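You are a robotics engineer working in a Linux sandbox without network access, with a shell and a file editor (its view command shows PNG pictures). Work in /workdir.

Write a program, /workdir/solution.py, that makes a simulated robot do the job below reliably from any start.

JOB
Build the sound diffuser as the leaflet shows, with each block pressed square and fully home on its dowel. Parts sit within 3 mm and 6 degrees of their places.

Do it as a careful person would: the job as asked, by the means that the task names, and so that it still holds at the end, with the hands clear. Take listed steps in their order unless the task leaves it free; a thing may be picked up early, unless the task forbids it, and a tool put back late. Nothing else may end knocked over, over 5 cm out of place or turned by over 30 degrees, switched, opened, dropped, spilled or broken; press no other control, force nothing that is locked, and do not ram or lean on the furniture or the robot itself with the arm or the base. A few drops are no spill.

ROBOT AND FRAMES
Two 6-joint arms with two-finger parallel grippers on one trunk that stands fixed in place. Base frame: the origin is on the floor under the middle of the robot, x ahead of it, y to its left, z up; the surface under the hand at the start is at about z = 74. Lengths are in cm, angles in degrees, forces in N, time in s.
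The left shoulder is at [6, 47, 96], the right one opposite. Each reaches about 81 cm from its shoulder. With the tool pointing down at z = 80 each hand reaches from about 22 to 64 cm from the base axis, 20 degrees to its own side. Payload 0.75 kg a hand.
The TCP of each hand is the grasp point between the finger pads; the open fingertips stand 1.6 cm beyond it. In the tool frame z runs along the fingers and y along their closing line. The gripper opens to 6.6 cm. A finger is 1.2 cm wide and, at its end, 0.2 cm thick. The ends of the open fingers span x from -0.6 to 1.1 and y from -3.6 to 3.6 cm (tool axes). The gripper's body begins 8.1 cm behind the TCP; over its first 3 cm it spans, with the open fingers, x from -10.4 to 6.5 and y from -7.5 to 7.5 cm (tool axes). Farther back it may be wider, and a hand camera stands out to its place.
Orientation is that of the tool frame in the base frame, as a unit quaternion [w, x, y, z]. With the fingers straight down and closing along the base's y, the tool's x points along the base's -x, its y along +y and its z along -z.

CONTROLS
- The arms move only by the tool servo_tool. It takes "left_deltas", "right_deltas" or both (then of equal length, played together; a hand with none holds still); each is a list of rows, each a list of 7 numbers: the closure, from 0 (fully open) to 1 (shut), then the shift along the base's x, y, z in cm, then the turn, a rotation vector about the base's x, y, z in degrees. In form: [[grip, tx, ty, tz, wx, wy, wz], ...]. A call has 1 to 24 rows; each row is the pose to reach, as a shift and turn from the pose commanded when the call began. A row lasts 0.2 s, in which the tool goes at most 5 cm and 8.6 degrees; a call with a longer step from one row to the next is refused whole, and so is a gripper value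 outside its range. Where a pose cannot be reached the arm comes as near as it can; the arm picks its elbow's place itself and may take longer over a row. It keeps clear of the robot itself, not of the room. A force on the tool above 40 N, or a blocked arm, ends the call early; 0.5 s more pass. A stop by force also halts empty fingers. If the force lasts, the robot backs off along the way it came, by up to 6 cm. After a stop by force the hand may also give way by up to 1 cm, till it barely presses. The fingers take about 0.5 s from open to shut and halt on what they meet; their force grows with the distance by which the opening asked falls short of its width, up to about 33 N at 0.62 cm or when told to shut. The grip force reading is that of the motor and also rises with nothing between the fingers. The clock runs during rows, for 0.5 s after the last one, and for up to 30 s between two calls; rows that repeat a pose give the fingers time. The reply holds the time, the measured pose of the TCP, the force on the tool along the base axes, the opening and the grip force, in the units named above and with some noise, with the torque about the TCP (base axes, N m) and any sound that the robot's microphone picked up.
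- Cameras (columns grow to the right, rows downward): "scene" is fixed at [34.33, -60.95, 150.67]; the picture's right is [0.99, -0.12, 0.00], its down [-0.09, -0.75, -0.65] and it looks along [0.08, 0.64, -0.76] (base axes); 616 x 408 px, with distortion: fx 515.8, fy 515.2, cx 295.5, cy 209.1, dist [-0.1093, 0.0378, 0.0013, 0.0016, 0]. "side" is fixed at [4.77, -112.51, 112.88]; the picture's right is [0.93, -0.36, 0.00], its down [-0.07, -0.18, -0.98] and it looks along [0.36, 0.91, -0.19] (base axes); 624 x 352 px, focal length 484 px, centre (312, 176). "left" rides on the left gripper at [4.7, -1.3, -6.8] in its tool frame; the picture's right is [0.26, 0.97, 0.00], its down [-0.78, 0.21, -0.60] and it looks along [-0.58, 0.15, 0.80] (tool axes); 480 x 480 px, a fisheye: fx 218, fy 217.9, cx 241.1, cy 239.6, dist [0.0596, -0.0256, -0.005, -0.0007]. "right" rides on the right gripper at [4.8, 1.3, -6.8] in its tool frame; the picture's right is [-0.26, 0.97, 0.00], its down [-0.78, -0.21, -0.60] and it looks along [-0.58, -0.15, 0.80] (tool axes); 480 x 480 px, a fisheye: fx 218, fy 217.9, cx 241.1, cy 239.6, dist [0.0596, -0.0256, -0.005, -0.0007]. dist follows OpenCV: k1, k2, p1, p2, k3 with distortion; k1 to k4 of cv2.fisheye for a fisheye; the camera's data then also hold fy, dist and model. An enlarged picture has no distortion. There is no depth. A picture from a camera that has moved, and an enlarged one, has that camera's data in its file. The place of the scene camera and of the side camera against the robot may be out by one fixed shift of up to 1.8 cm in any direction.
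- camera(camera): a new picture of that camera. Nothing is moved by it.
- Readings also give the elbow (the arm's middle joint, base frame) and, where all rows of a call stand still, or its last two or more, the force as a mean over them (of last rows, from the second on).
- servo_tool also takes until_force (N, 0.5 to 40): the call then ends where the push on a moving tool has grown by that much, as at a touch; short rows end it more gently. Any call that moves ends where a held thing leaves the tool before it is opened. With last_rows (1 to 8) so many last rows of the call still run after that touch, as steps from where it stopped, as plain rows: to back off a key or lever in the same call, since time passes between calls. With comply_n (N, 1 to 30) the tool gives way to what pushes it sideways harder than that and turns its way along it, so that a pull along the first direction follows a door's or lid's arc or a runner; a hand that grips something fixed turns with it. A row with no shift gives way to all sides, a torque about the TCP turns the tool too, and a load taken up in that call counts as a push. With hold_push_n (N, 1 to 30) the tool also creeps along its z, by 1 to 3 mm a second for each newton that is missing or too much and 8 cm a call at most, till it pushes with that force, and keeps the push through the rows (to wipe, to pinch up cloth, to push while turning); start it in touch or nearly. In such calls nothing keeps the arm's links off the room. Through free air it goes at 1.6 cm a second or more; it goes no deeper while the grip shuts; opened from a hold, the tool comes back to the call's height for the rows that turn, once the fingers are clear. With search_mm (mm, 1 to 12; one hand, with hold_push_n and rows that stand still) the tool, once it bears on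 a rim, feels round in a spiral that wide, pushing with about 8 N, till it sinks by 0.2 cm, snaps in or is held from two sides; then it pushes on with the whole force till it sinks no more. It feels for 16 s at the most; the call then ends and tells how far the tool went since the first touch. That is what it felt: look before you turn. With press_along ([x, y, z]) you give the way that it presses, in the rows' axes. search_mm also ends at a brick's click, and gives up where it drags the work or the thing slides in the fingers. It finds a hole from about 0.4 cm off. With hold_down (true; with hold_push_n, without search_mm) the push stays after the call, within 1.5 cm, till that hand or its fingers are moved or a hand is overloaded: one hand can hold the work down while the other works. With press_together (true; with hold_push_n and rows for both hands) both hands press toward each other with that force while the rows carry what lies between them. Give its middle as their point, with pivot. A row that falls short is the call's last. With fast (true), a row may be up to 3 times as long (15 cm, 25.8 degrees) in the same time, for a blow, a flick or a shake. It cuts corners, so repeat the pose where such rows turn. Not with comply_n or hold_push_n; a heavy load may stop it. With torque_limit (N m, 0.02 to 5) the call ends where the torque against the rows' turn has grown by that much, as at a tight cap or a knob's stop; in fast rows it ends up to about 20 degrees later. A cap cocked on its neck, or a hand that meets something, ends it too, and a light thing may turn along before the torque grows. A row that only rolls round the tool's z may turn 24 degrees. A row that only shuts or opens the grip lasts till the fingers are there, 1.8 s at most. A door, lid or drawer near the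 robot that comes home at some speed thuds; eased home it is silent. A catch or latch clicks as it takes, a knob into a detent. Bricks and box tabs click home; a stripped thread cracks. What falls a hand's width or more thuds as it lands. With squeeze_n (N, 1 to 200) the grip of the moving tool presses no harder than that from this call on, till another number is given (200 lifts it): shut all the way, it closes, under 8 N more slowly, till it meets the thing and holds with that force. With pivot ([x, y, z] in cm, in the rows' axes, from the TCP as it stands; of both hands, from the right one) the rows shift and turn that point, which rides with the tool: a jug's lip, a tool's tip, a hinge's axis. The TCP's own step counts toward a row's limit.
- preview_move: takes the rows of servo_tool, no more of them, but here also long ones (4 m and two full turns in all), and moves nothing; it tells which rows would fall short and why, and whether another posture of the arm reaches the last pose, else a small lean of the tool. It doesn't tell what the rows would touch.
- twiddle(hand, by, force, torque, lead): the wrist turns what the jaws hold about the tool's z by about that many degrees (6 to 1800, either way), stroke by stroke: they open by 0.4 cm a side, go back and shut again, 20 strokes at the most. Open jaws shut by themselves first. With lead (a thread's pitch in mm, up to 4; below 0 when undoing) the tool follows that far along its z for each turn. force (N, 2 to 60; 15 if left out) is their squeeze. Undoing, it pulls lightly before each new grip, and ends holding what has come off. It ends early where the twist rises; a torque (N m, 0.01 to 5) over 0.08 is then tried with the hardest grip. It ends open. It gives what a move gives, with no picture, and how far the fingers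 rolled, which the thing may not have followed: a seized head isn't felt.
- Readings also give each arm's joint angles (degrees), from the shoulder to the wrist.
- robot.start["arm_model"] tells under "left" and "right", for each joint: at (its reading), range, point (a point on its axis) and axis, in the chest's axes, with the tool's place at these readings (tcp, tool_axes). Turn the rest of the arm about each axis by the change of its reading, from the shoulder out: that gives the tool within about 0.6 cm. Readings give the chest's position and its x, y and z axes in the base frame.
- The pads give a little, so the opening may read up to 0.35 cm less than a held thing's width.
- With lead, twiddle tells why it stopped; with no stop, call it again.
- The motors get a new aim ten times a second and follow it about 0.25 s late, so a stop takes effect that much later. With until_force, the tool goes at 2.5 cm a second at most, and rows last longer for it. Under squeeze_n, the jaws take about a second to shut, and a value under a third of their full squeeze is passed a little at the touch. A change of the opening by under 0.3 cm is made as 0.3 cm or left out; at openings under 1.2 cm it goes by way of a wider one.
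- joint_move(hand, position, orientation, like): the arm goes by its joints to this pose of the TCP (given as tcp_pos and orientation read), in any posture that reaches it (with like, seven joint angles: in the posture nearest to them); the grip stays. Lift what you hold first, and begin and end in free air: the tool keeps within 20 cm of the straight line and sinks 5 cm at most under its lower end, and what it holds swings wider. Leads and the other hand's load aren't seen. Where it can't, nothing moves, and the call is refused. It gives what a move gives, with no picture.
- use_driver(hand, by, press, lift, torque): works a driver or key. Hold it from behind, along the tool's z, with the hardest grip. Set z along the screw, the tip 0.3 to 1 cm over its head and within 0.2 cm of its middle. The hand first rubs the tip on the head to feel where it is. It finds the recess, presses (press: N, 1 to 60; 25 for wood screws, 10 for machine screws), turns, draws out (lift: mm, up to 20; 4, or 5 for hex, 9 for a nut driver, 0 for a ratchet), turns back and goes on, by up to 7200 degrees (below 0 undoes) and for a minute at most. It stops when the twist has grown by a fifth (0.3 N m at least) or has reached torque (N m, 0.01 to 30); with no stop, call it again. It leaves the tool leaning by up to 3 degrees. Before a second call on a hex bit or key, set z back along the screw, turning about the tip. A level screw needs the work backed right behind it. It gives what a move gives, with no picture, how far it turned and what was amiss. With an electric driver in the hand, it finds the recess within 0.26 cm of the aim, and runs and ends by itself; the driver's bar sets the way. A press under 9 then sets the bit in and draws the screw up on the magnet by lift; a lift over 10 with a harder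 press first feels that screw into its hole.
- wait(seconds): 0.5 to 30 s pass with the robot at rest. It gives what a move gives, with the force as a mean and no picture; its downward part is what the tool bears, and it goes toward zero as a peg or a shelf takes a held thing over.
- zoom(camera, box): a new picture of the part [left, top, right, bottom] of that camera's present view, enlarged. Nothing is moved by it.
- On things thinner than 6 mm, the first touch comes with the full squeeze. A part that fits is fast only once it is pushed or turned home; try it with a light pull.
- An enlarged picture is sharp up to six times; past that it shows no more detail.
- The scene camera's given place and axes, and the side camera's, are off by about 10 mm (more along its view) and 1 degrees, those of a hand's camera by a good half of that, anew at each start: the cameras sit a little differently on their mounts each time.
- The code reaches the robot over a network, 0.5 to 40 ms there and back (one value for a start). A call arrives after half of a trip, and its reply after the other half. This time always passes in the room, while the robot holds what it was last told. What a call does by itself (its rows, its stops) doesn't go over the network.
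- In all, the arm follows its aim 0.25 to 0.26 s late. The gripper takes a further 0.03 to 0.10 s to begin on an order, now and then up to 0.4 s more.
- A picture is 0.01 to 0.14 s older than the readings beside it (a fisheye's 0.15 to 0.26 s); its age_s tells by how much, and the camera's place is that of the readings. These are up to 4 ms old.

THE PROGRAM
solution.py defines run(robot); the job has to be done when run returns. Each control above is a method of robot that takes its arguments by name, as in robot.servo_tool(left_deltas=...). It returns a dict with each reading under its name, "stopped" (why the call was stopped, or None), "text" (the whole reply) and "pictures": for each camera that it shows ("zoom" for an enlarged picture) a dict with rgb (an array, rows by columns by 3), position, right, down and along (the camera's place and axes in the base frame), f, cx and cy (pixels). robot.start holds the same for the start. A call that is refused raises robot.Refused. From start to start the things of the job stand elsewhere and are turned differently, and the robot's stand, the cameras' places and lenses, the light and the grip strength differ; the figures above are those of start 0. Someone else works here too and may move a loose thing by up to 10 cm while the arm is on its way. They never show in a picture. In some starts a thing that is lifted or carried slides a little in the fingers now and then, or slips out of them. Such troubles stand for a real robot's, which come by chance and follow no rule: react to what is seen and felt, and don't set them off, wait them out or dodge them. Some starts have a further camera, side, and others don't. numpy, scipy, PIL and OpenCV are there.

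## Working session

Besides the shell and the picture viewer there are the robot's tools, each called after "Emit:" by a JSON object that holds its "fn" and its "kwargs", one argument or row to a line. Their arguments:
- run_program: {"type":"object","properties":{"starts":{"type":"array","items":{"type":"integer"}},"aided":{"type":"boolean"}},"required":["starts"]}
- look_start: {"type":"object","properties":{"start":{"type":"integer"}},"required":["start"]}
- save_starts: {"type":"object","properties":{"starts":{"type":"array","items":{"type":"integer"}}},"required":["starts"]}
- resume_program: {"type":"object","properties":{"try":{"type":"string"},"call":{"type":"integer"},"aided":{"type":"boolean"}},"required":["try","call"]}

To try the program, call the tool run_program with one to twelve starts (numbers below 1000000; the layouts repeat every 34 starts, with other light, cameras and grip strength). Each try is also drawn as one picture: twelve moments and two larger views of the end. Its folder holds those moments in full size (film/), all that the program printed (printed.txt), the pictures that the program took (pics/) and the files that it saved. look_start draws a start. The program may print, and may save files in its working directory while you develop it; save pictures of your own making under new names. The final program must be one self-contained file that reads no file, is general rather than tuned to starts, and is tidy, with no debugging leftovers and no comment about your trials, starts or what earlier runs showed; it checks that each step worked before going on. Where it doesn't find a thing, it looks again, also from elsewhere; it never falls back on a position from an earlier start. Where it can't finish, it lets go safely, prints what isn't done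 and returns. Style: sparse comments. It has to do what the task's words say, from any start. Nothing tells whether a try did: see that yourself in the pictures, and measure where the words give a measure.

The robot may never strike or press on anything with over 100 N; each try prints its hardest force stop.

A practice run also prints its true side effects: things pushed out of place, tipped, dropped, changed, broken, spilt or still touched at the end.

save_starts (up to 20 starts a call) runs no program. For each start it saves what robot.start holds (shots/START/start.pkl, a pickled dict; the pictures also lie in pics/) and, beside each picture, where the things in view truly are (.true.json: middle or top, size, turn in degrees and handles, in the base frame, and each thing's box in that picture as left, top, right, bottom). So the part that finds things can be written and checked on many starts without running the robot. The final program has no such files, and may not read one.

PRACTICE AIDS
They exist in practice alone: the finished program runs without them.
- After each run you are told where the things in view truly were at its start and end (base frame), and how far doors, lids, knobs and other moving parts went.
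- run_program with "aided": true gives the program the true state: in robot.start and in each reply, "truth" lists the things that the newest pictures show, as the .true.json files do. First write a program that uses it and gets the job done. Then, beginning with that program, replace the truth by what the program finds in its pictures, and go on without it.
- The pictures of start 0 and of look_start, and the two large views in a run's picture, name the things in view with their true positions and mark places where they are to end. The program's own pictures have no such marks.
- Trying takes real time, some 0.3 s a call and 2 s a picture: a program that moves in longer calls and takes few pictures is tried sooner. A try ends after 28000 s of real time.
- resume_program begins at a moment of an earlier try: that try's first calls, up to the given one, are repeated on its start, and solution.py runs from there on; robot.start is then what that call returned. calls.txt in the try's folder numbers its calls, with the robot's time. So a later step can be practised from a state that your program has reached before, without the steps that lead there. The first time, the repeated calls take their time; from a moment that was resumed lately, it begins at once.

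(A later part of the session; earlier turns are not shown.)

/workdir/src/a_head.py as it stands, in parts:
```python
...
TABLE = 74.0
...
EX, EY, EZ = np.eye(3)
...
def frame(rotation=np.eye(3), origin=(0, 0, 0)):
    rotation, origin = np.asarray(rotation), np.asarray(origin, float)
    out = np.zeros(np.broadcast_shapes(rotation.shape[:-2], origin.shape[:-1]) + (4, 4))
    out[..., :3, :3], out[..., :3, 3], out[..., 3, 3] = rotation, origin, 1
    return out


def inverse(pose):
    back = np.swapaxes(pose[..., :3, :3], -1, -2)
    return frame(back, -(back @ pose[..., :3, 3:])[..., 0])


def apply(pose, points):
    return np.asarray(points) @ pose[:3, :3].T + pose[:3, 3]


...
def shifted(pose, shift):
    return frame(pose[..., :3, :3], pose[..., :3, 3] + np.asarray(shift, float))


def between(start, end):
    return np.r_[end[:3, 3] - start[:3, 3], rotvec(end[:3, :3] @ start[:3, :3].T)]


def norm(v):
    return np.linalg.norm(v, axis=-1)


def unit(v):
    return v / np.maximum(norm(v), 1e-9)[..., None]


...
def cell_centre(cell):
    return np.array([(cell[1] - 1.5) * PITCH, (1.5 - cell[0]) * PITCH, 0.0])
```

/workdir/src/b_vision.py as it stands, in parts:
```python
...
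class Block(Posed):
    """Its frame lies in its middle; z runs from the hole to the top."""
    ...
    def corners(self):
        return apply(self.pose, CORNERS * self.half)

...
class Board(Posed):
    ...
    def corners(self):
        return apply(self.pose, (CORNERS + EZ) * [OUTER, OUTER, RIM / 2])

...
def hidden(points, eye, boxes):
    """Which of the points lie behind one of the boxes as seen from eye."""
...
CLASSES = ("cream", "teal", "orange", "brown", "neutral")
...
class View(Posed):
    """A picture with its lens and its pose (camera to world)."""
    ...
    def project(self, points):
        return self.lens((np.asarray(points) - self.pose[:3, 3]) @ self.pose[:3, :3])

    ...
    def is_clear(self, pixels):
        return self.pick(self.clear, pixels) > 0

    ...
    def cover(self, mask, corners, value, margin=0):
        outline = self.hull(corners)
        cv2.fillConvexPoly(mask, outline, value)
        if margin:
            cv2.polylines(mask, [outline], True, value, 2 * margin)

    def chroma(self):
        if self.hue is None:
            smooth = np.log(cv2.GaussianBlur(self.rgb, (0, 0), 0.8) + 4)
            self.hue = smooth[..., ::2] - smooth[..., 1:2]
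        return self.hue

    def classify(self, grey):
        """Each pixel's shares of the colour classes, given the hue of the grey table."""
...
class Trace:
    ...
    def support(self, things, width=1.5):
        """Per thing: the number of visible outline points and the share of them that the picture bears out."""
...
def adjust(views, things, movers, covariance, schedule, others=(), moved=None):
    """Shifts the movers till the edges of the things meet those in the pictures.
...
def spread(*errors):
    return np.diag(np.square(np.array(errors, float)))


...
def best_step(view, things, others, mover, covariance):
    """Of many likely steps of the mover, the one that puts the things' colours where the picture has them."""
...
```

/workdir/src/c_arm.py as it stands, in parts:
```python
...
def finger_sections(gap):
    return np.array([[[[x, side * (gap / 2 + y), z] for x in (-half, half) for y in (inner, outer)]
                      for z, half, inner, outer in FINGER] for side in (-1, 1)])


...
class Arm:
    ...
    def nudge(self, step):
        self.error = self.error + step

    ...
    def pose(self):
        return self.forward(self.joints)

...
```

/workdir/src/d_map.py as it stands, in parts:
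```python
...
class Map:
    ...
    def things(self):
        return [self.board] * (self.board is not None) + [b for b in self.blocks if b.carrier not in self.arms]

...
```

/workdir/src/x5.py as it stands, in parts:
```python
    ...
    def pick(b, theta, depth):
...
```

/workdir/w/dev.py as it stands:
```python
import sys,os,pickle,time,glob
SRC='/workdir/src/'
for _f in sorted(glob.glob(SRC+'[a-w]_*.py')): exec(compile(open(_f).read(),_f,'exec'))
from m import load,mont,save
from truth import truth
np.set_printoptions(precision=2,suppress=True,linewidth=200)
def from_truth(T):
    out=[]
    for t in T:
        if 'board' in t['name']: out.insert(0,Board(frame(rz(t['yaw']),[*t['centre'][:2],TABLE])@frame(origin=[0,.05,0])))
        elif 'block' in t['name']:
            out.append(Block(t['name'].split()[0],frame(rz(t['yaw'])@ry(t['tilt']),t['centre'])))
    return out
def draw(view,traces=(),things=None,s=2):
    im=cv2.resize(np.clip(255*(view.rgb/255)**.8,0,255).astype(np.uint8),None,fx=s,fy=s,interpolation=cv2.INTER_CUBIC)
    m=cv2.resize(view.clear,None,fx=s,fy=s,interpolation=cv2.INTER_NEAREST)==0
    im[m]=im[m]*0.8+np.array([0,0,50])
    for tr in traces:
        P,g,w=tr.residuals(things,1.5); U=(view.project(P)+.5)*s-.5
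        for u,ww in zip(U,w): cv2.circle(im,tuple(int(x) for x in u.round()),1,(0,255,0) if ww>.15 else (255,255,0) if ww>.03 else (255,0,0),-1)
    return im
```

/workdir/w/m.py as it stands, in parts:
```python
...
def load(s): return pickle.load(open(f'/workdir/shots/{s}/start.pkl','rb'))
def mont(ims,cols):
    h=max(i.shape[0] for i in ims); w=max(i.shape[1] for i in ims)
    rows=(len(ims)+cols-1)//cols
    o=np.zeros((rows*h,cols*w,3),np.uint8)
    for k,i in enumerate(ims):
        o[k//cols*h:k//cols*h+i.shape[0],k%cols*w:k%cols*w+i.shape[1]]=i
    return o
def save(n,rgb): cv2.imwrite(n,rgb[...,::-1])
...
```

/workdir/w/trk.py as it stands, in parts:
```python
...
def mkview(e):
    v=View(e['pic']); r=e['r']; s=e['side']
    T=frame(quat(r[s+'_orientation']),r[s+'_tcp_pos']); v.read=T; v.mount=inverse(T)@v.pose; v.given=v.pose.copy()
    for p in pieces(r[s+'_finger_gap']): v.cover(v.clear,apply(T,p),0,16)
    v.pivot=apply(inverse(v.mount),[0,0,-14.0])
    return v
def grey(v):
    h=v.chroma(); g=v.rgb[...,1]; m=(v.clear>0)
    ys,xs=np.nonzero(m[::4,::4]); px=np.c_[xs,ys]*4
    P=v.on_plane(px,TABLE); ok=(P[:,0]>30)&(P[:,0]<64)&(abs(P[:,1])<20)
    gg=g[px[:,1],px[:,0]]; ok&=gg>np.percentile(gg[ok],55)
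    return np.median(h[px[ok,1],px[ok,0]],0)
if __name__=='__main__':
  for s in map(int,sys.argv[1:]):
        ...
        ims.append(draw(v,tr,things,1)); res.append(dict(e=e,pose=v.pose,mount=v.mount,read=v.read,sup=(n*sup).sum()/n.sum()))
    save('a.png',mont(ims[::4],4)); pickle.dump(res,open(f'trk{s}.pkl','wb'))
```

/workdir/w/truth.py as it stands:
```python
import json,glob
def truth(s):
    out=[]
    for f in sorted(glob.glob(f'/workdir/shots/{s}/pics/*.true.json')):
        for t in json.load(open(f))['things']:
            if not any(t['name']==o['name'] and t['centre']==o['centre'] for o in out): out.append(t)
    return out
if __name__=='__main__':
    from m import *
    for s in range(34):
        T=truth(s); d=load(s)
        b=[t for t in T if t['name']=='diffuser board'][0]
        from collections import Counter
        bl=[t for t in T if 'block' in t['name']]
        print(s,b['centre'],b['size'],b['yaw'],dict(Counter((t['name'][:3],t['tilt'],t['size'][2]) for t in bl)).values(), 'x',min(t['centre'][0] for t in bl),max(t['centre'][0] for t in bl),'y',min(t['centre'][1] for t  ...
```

View /workdir/w/a.png

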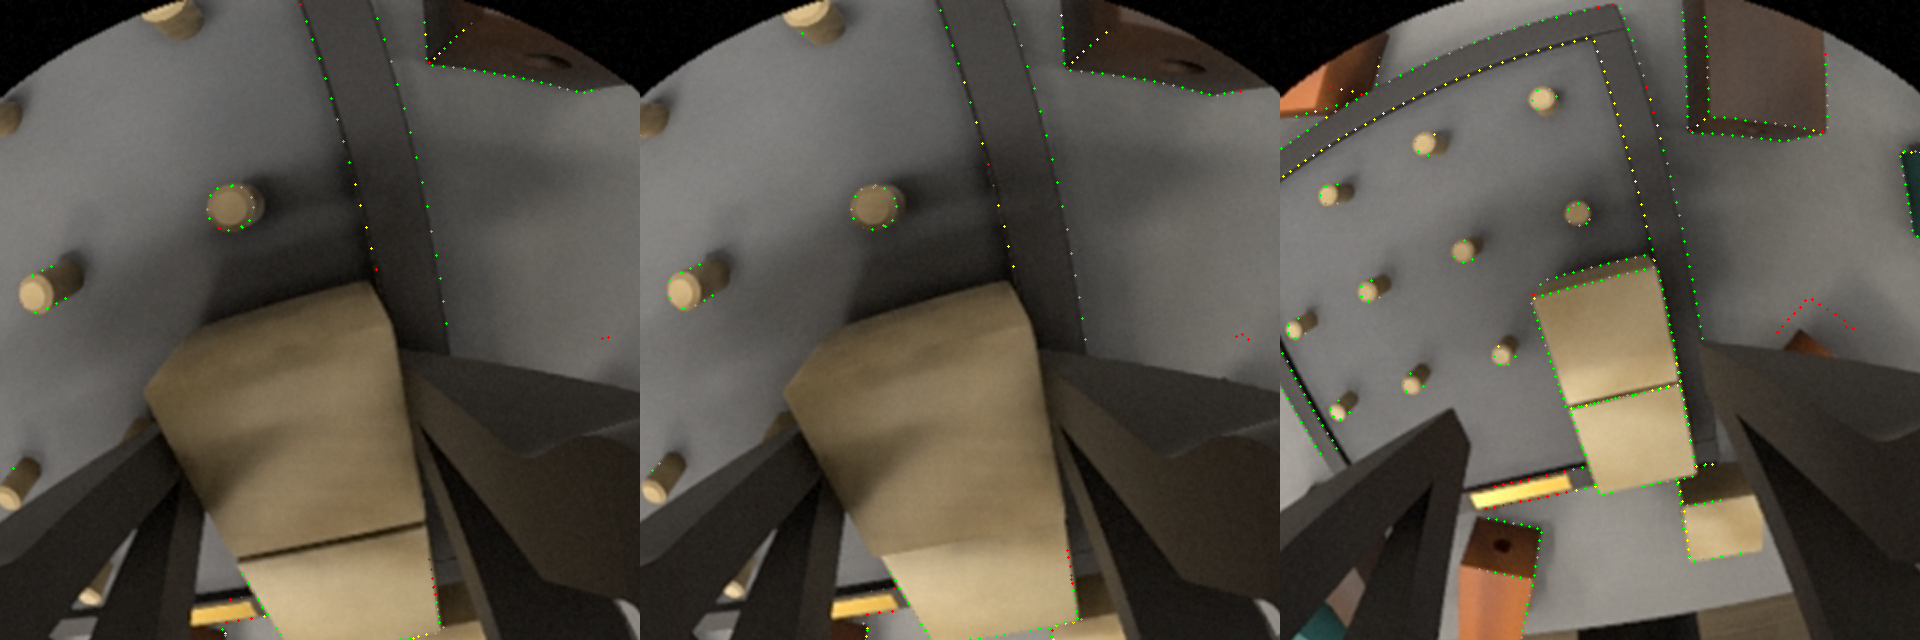

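```bash
cd /workdir/w; ls ../runs/011_start0/pics | tail -7; cat ../runs/011_start0/pics/$(ls ../runs/011_start0/pics | grep json | tail -1) | head -c 700; cat > seat.py <<'EOF'
from dev import *
import json
def loadpic(f):
    d=json.load(open(f.replace('.png','.json'))); d['rgb']=cv2.imread(f)[...,::-1]; return d
if __name__=='__main__':
  F=sorted(glob.glob('../runs/011_start0/pics/*right.png')); ims=[]
  for f in F[-3:]:
    v=View(loadpic(f)); v.classify((.03,-.055)); T=from_truth(truth(0)); B=T[0]; B.pose=shifted(B.pose,[.2,.1,0])
    tool=v.pose@inverse(frame(np.array([[-0.255,-0.776,-0.577],[0.967,-0.205,-0.152],[0,-0.596,0.803]]),[4.1,1.6,-6.6]))
    for finger in finger_sections(5.2):
        for p in zip(finger,finger[1:]): v.cover(v.clear,apply(tool,np.vstack(p)),0,14)
    S=[Block('cream',B.pose@frame(origin=cell_centre(c)+3.5*EZ)) for c in ((3,3),(2,3))]
    th=[B]+S+[t for t in T[1:] if t.kind in('brown','teal')]
    cov=spread(1,1,1,3,3,3); st=best_step(v,th,(),v,cov); v.nudge(st)
    adjust([v],th,[v],cov,(14,8,4,2),moved=st)
    adjust([v],[B],[v],spread(.3,.3,.3,1,1,1),(3,2),S)
    for z in (0,.4,.8):
        for b in S:
            tw=Block('cream',shifted(b.pose,[0,0,z])); tr,c=adjust([v],[tw],[tw],spread(.3,.3,.5,2,2,3),(6,3,2),[t for t in th if t is not b]); print(f[-14:],z,between(b.pose,tw.pose),np.sqrt(c.diagonal())[2].round(2),tr[0].support([tw]))
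    tr,_=adjust([v],th,[v],cov*1e-8,(2,)); ims.append(draw(v,tr,th,2)[:640,160:800])
  save('a.png',mont(ims,3))
EOF
python seat.py
```

```text
121_right.png
124_right.json
124_right.png
129_right.json
129_right.png
132_right.json
132_right.png
{"position": [51.9, -7.85, 102.44], "right": [-0.2255, -0.974, 0.022], "down": [-0.8084, 0.1996, 0.5538], "along": [-0.5437, 0.1071, -0.8324], "f": 218.0, "cx": 241.1, "cy": 239.6, "fy": 217.9, "dist": [0.0596, -0.0256, -0.005, -0.0007], "model": "fisheye", "age_s": 0.215}/124_right.png 0 [-0.06  0.02  0.01  0.43 -0.91  0.07] 0.04 (array([43]), array([0.91]))
/124_right.png 0 [ 0.03 -0.05  0.35 -0.16  0.66 -0.79] 0.04 (array([68]), array([0.72]))
/124_right.png 0.4 [-0.06  0.02  0.02  0.39 -0.93  0.07] 0.04 (array([43]), array([0.91]))
/124_right.png 0.4 [ 0.03 -0.05  0.38 -0.14  0.56 -0.68] 0.04 (array([68]), array([0.69]))
/124_right.png 0.8 [ 0.01  0.05  0.66 -0.12  0.06  0.07] 0.15 (array([49]), array([0.24]))
/124_right.png 0.8 [ 0.06 -0.07  0.57 -0.12  0.27  0.34] 0.06 (array([69]), array([0.61]))
/129_right.png 0 [-0.03  0.05 -0.12  0.04 -0.47  0.22] 0.23 (array([24]), array([1.]))
/129_right.png 0 [ 0.    0.02 -0.04  0.07  0.04 -0.24] 0.1 (array([50]), array([0.89]))
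/129_right.png 0.4 [ 0.03  0.03 -0.04  0.06 -0.94  0.15] 0.23 (array([24]), array([1.]))
/129_right.png 0.4 [ 0.1  -0.12  0.62  0.2   0.3  -0.32] 0.1 (array([50]), array([0.81]))
/129_right.png 0.8 [ 0.09  0.01  0.05  0.06 -1.38  0.06] 0.23 (array([24]), array([0.99]))
/129_right.png 0.8 [ 0.1  -0.12  0.61  0.08  0.29 -0.29] 0.1 (array([50]), array([0.82]))
/132_right.png 0 [ 0.06  0.03 -0.05 -0.04 -0.38  0.13] 0.26 (array([24]), array([1.]))
/132_right.png 0 [ 0.03  0.03 -0.    0.11  0.16 -0.41] 0.25 (array([36]), array([0.69]))
/132_right.png 0.4 [-0.11  0.    0.25 -0.08  0.03  0.14] 0.26 (array([24]), array([1.]))
/132_right.png 0.4 [ 0.03  0.02  0.1   0.03  0.21 -0.42] 0.25 (array([36]), array([0.72]))
/132_right.png 0.8 [-0.03 -0.01  0.43 -0.13  0.28  0.39] 0.26 (array([25]), array([0.93]))
/132_right.png 0.8 [ 0.06  0.01  0.23  0.12  0.02 -0.46] 0.25 (array([37]), array([0.7]))
```

View /workdir/w/a.png

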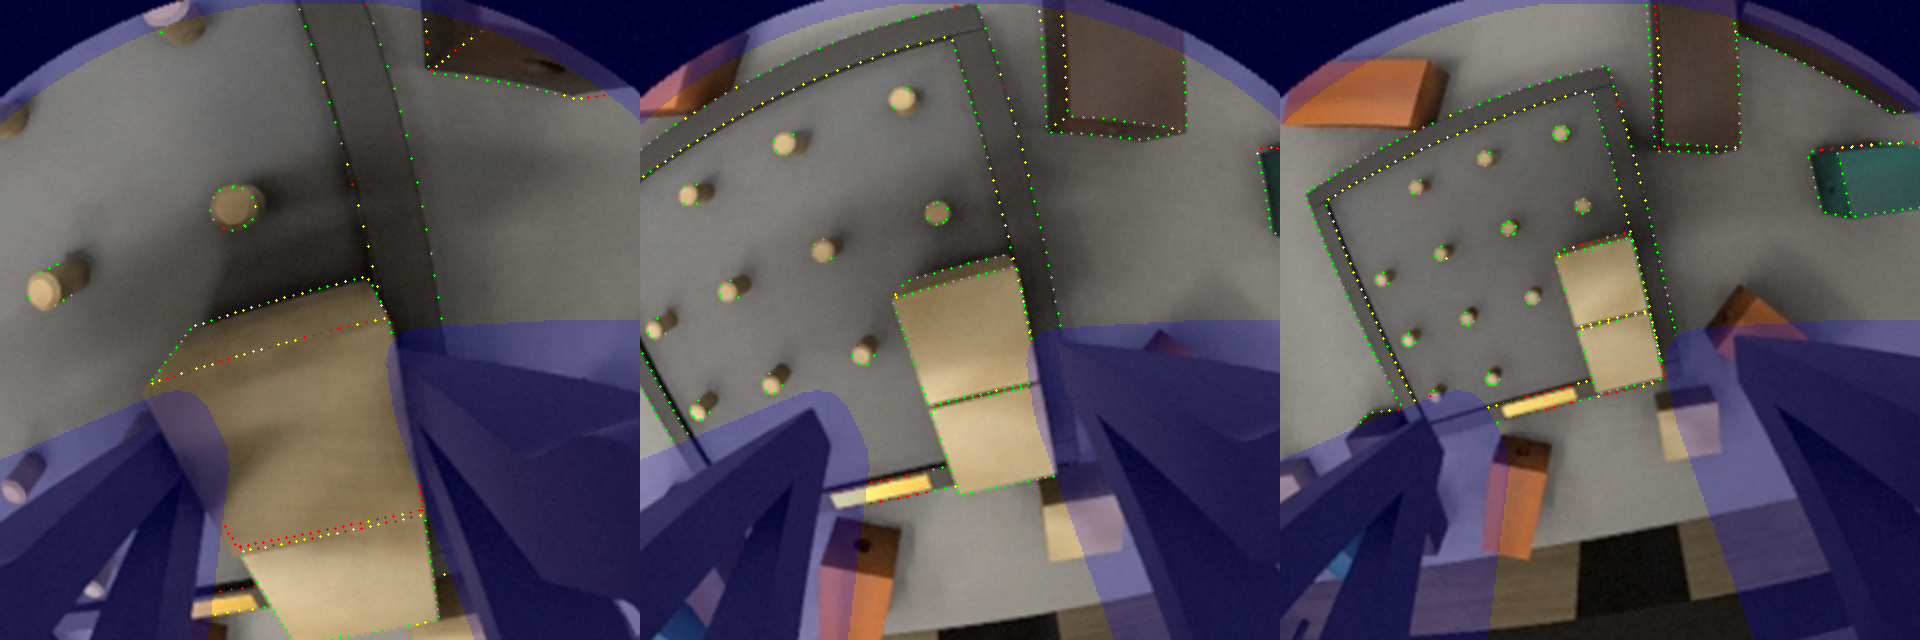

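```bash
cd /workdir/w; cat > wood.py <<'EOF'
from trk import *
tops=[]
for s in (0,6,9,16):
    R=pickle.load(open(f'trk{s}.pkl','rb')); things=from_truth(truth(s)); by=things[0].pose[1,3]
    H=[]; C=[]; HO=[]
    g=np.stack(np.meshgrid(np.arange(20,85,.25),np.arange(-65,55,.25),TABLE,indexing='ij'),-1)[:,:,0]; acc=[]
    for r in R:
        v=mkview(r['e']); v.pose=r['pose']; gr=grey(v); m=v.clear.copy()
        for t in things: v.cover(m,t.corners(),0,2)
        px=v.project(g); ok=v.pick(m,px)>0; ok&=unit(g-v.pose[:3,3])[...,2]<-.4
        a=np.dstack([v.pick(v.chroma(),px)-gr,v.pick(v.rgb,px)]); a[~ok]=np.nan; acc.append(a.astype(np.float32))
        boxes=[b for t in things for b in t.boxes()]; eye=v.pose[:3,3]
        for b in things[1:]:
            for end in (-1,1):
                ang=np.arange(12)*30; ring=np.c_[np.cos(np.radians(ang)),np.sin(np.radians(ang)),0*ang]
                pts=apply(b.pose,np.vstack([ring[::3]*.15,ring*1.1])+end*b.length/2*EZ); d=eye-pts[0]; c=unit(d)@b.pose[:3,2]*end
                u=v.project(pts)
                if c<.15 or not v.is_clear(u).all() or hidden(pts,eye,boxes).any(): continue
                L=v.pick(v.rgb,u).mean(1); HO.append((CLASSES.index(b.kind),end,c,218/norm(d),L[:4].mean(),np.median(L[4:]),L[4:].std()))
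    import warnings; warnings.simplefilter('ignore'); A=np.nanmedian(np.array(acc),0); tops.append(np.nan_to_num(A[...,2:])[::-1,::-1].astype(np.uint8))
    w=A[(g[...,0]>35)&(g[...,0]<60)&(g[...,1]<-42)&(g[...,1]>-52)]; w=w[~np.isnan(w[:,0])]
    if len(w): print(s,'wood',np.percentile(w[:,:2],[5,50,95],axis=0).T,w[:,2:].mean(0))
    HO=np.array(HO); pickle.dump(HO,open(f'ho{s}.pkl','wb'))
save('a.png',mont(tops,2))
HO=np.vstack([pickle.load(open(f'ho{s}.pkl','rb')) for s in (0,6,9,16)])
res=HO[:,2]*HO[:,3]; r=np.log((HO[:,4]+3)/(HO[:,5]+3))
for k in (1,2,3):
    for lo,hi in ((1,2),(2,3),(3,5),(5,20)):
        m=(HO[:,0]==k)&(res>lo)&(res<=hi); print(CLASSES[k],lo,hi,'hole',(m&(HO[:,1]<0)).sum(),np.percentile(r[m&(HO[:,1]<0)],[5,50,95,100]),'top',np.percentile(r[m&(HO[:,1]>0)],[0,5,50,95]))
EOF
python wood.py
```

```text
0 wood [[ 0.17  0.19  0.21]
 [-0.31 -0.27 -0.23]] [139.98 108.88  77.67]
6 wood [[ 0.17  0.19  0.21]
 [-0.32 -0.27 -0.21]] [131.   100.21  68.51]
9 wood [[ 0.16  0.18  0.21]
 [-0.31 -0.27 -0.24]] [163.1  129.02  92.54]
16 wood [[ 0.17  0.19  0.21]
 [-0.31 -0.28 -0.24]] [142.52 108.45  76.27]
teal 1 2 hole 22 [-0.79 -0.14  0.19  0.26] top [-0.09 -0.07 -0.03  0.06]
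teal 2 3 hole 22 [-1.04 -0.22  0.21  0.26] top [-0.12 -0.07 -0.01  0.05]
teal 3 5 hole 19 [-0.76 -0.07  0.27  0.46] top [-0.1  -0.02  0.01  0.05]
teal 5 20 hole 1 [0.09 0.09 0.09 0.09] top [0.03 0.03 0.03 0.03]
orange 1 2 hole 28 [-0.65 -0.24  0.11  0.15] top [-0.16 -0.12 -0.04  0.05]
orange 2 3 hole 20 [-0.84 -0.42  0.03  0.31] top [-0.11 -0.09  0.    0.12]
orange 3 5 hole 30 [-0.8  -0.35  0.02  0.13] top [-0.15 -0.12  0.04  0.14]
orange 5 20 hole 2 [-1.03 -0.91 -0.79 -0.77] top [0.06 0.06 0.09 0.09]
brown 1 2 hole 18 [-0.74 -0.    0.32  0.4 ] top [-0.19 -0.17 -0.03  0.06]
brown 2 3 hole 27 [-0.59  0.31  0.46  0.49] top [-0.08 -0.08 -0.    0.07]
brown 3 5 hole 32 [-0.03  0.3   0.42  0.58] top [-0.18 -0.11 -0.01  0.07]
brown 5 20 hole 3 [0.29 0.32 0.35 0.36] top [-0.06 -0.06 -0.01  0.04]
```

View /workdir/w/a.png

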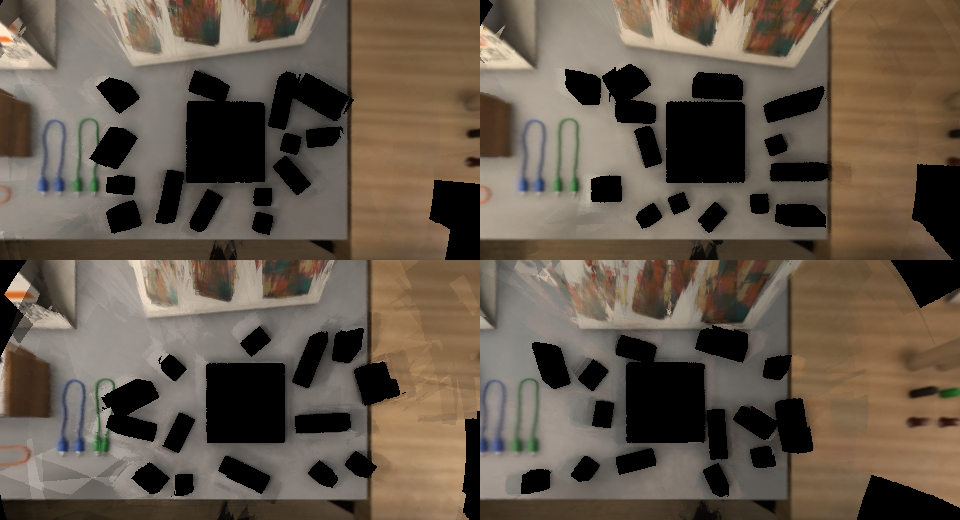

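```bash
cd /workdir/w; cat > ends.py <<'EOF'
from trk import *
out={}
for s in (0,6,9,16):
    R=pickle.load(open(f'trk{s}.pkl','rb')); things=from_truth(truth(s))
    for r in R:
        v=mkview(r['e']); v.pose=r['pose']; boxes=[b for t in things for b in t.boxes()]; eye=v.pose[:3,3]
        for b in things[1:]:
            if s==0 and b.pose[0,3]>62: continue
            for end in (-1,1):
                g=np.stack(np.meshgrid(np.linspace(-2,2,33),np.linspace(-2,2,33),end*b.length/2,indexing='ij'),-1)[:,:,0]
                pts=apply(b.pose,g); d=eye-pts[16,16]; c=unit(d)@b.pose[:3,2]*end; u=v.project(pts)
                if c<.15 or not v.is_clear(u[6:-6,6:-6]).all() or hidden(pts[8:-8:4,8:-8:4].reshape(-1,3),eye,boxes).any(): continue
                out.setdefault((b.kind,end),[]).append((c*218/norm(d),c,v.pick(v.rgb,u),s))
pickle.dump(out,open('ends.pkl','wb'))
rows=[]
for k in ('teal','orange','brown'):
    for end in (-1,1):
        L=sorted(out[k,end],key=lambda x:x[0]); idx=np.linspace(0,len(L)-1,22).astype(int); print(k,end,np.round([L[i][0] for i in idx[::3]],1))
        rows+=[cv2.resize(np.clip(L[i][2]*110/L[i][2].mean(),0,255).astype(np.uint8),None,fx=2,fy=2) for i in idx]
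save('a.png',mont(rows,22))
EOF
python ends.py
```

```text
teal -1 [1.1 1.6 1.9 2.2 2.7 3.3 3.6 5.4]
teal 1 [0.7 1.1 1.4 1.9 2.4 2.9 3.7 6.1]
orange -1 [1.1 1.5 1.8 2.2 2.8 3.4 3.7 5.3]
orange 1 [0.8 1.4 1.9 2.4 2.8 3.3 4.1 5.4]
brown -1 [1.1 1.6 2.2 2.6 3.  3.4 4.  5.5]
brown 1 [0.7 1.6 1.9 2.6 3.1 3.9 4.2 5.2]
```

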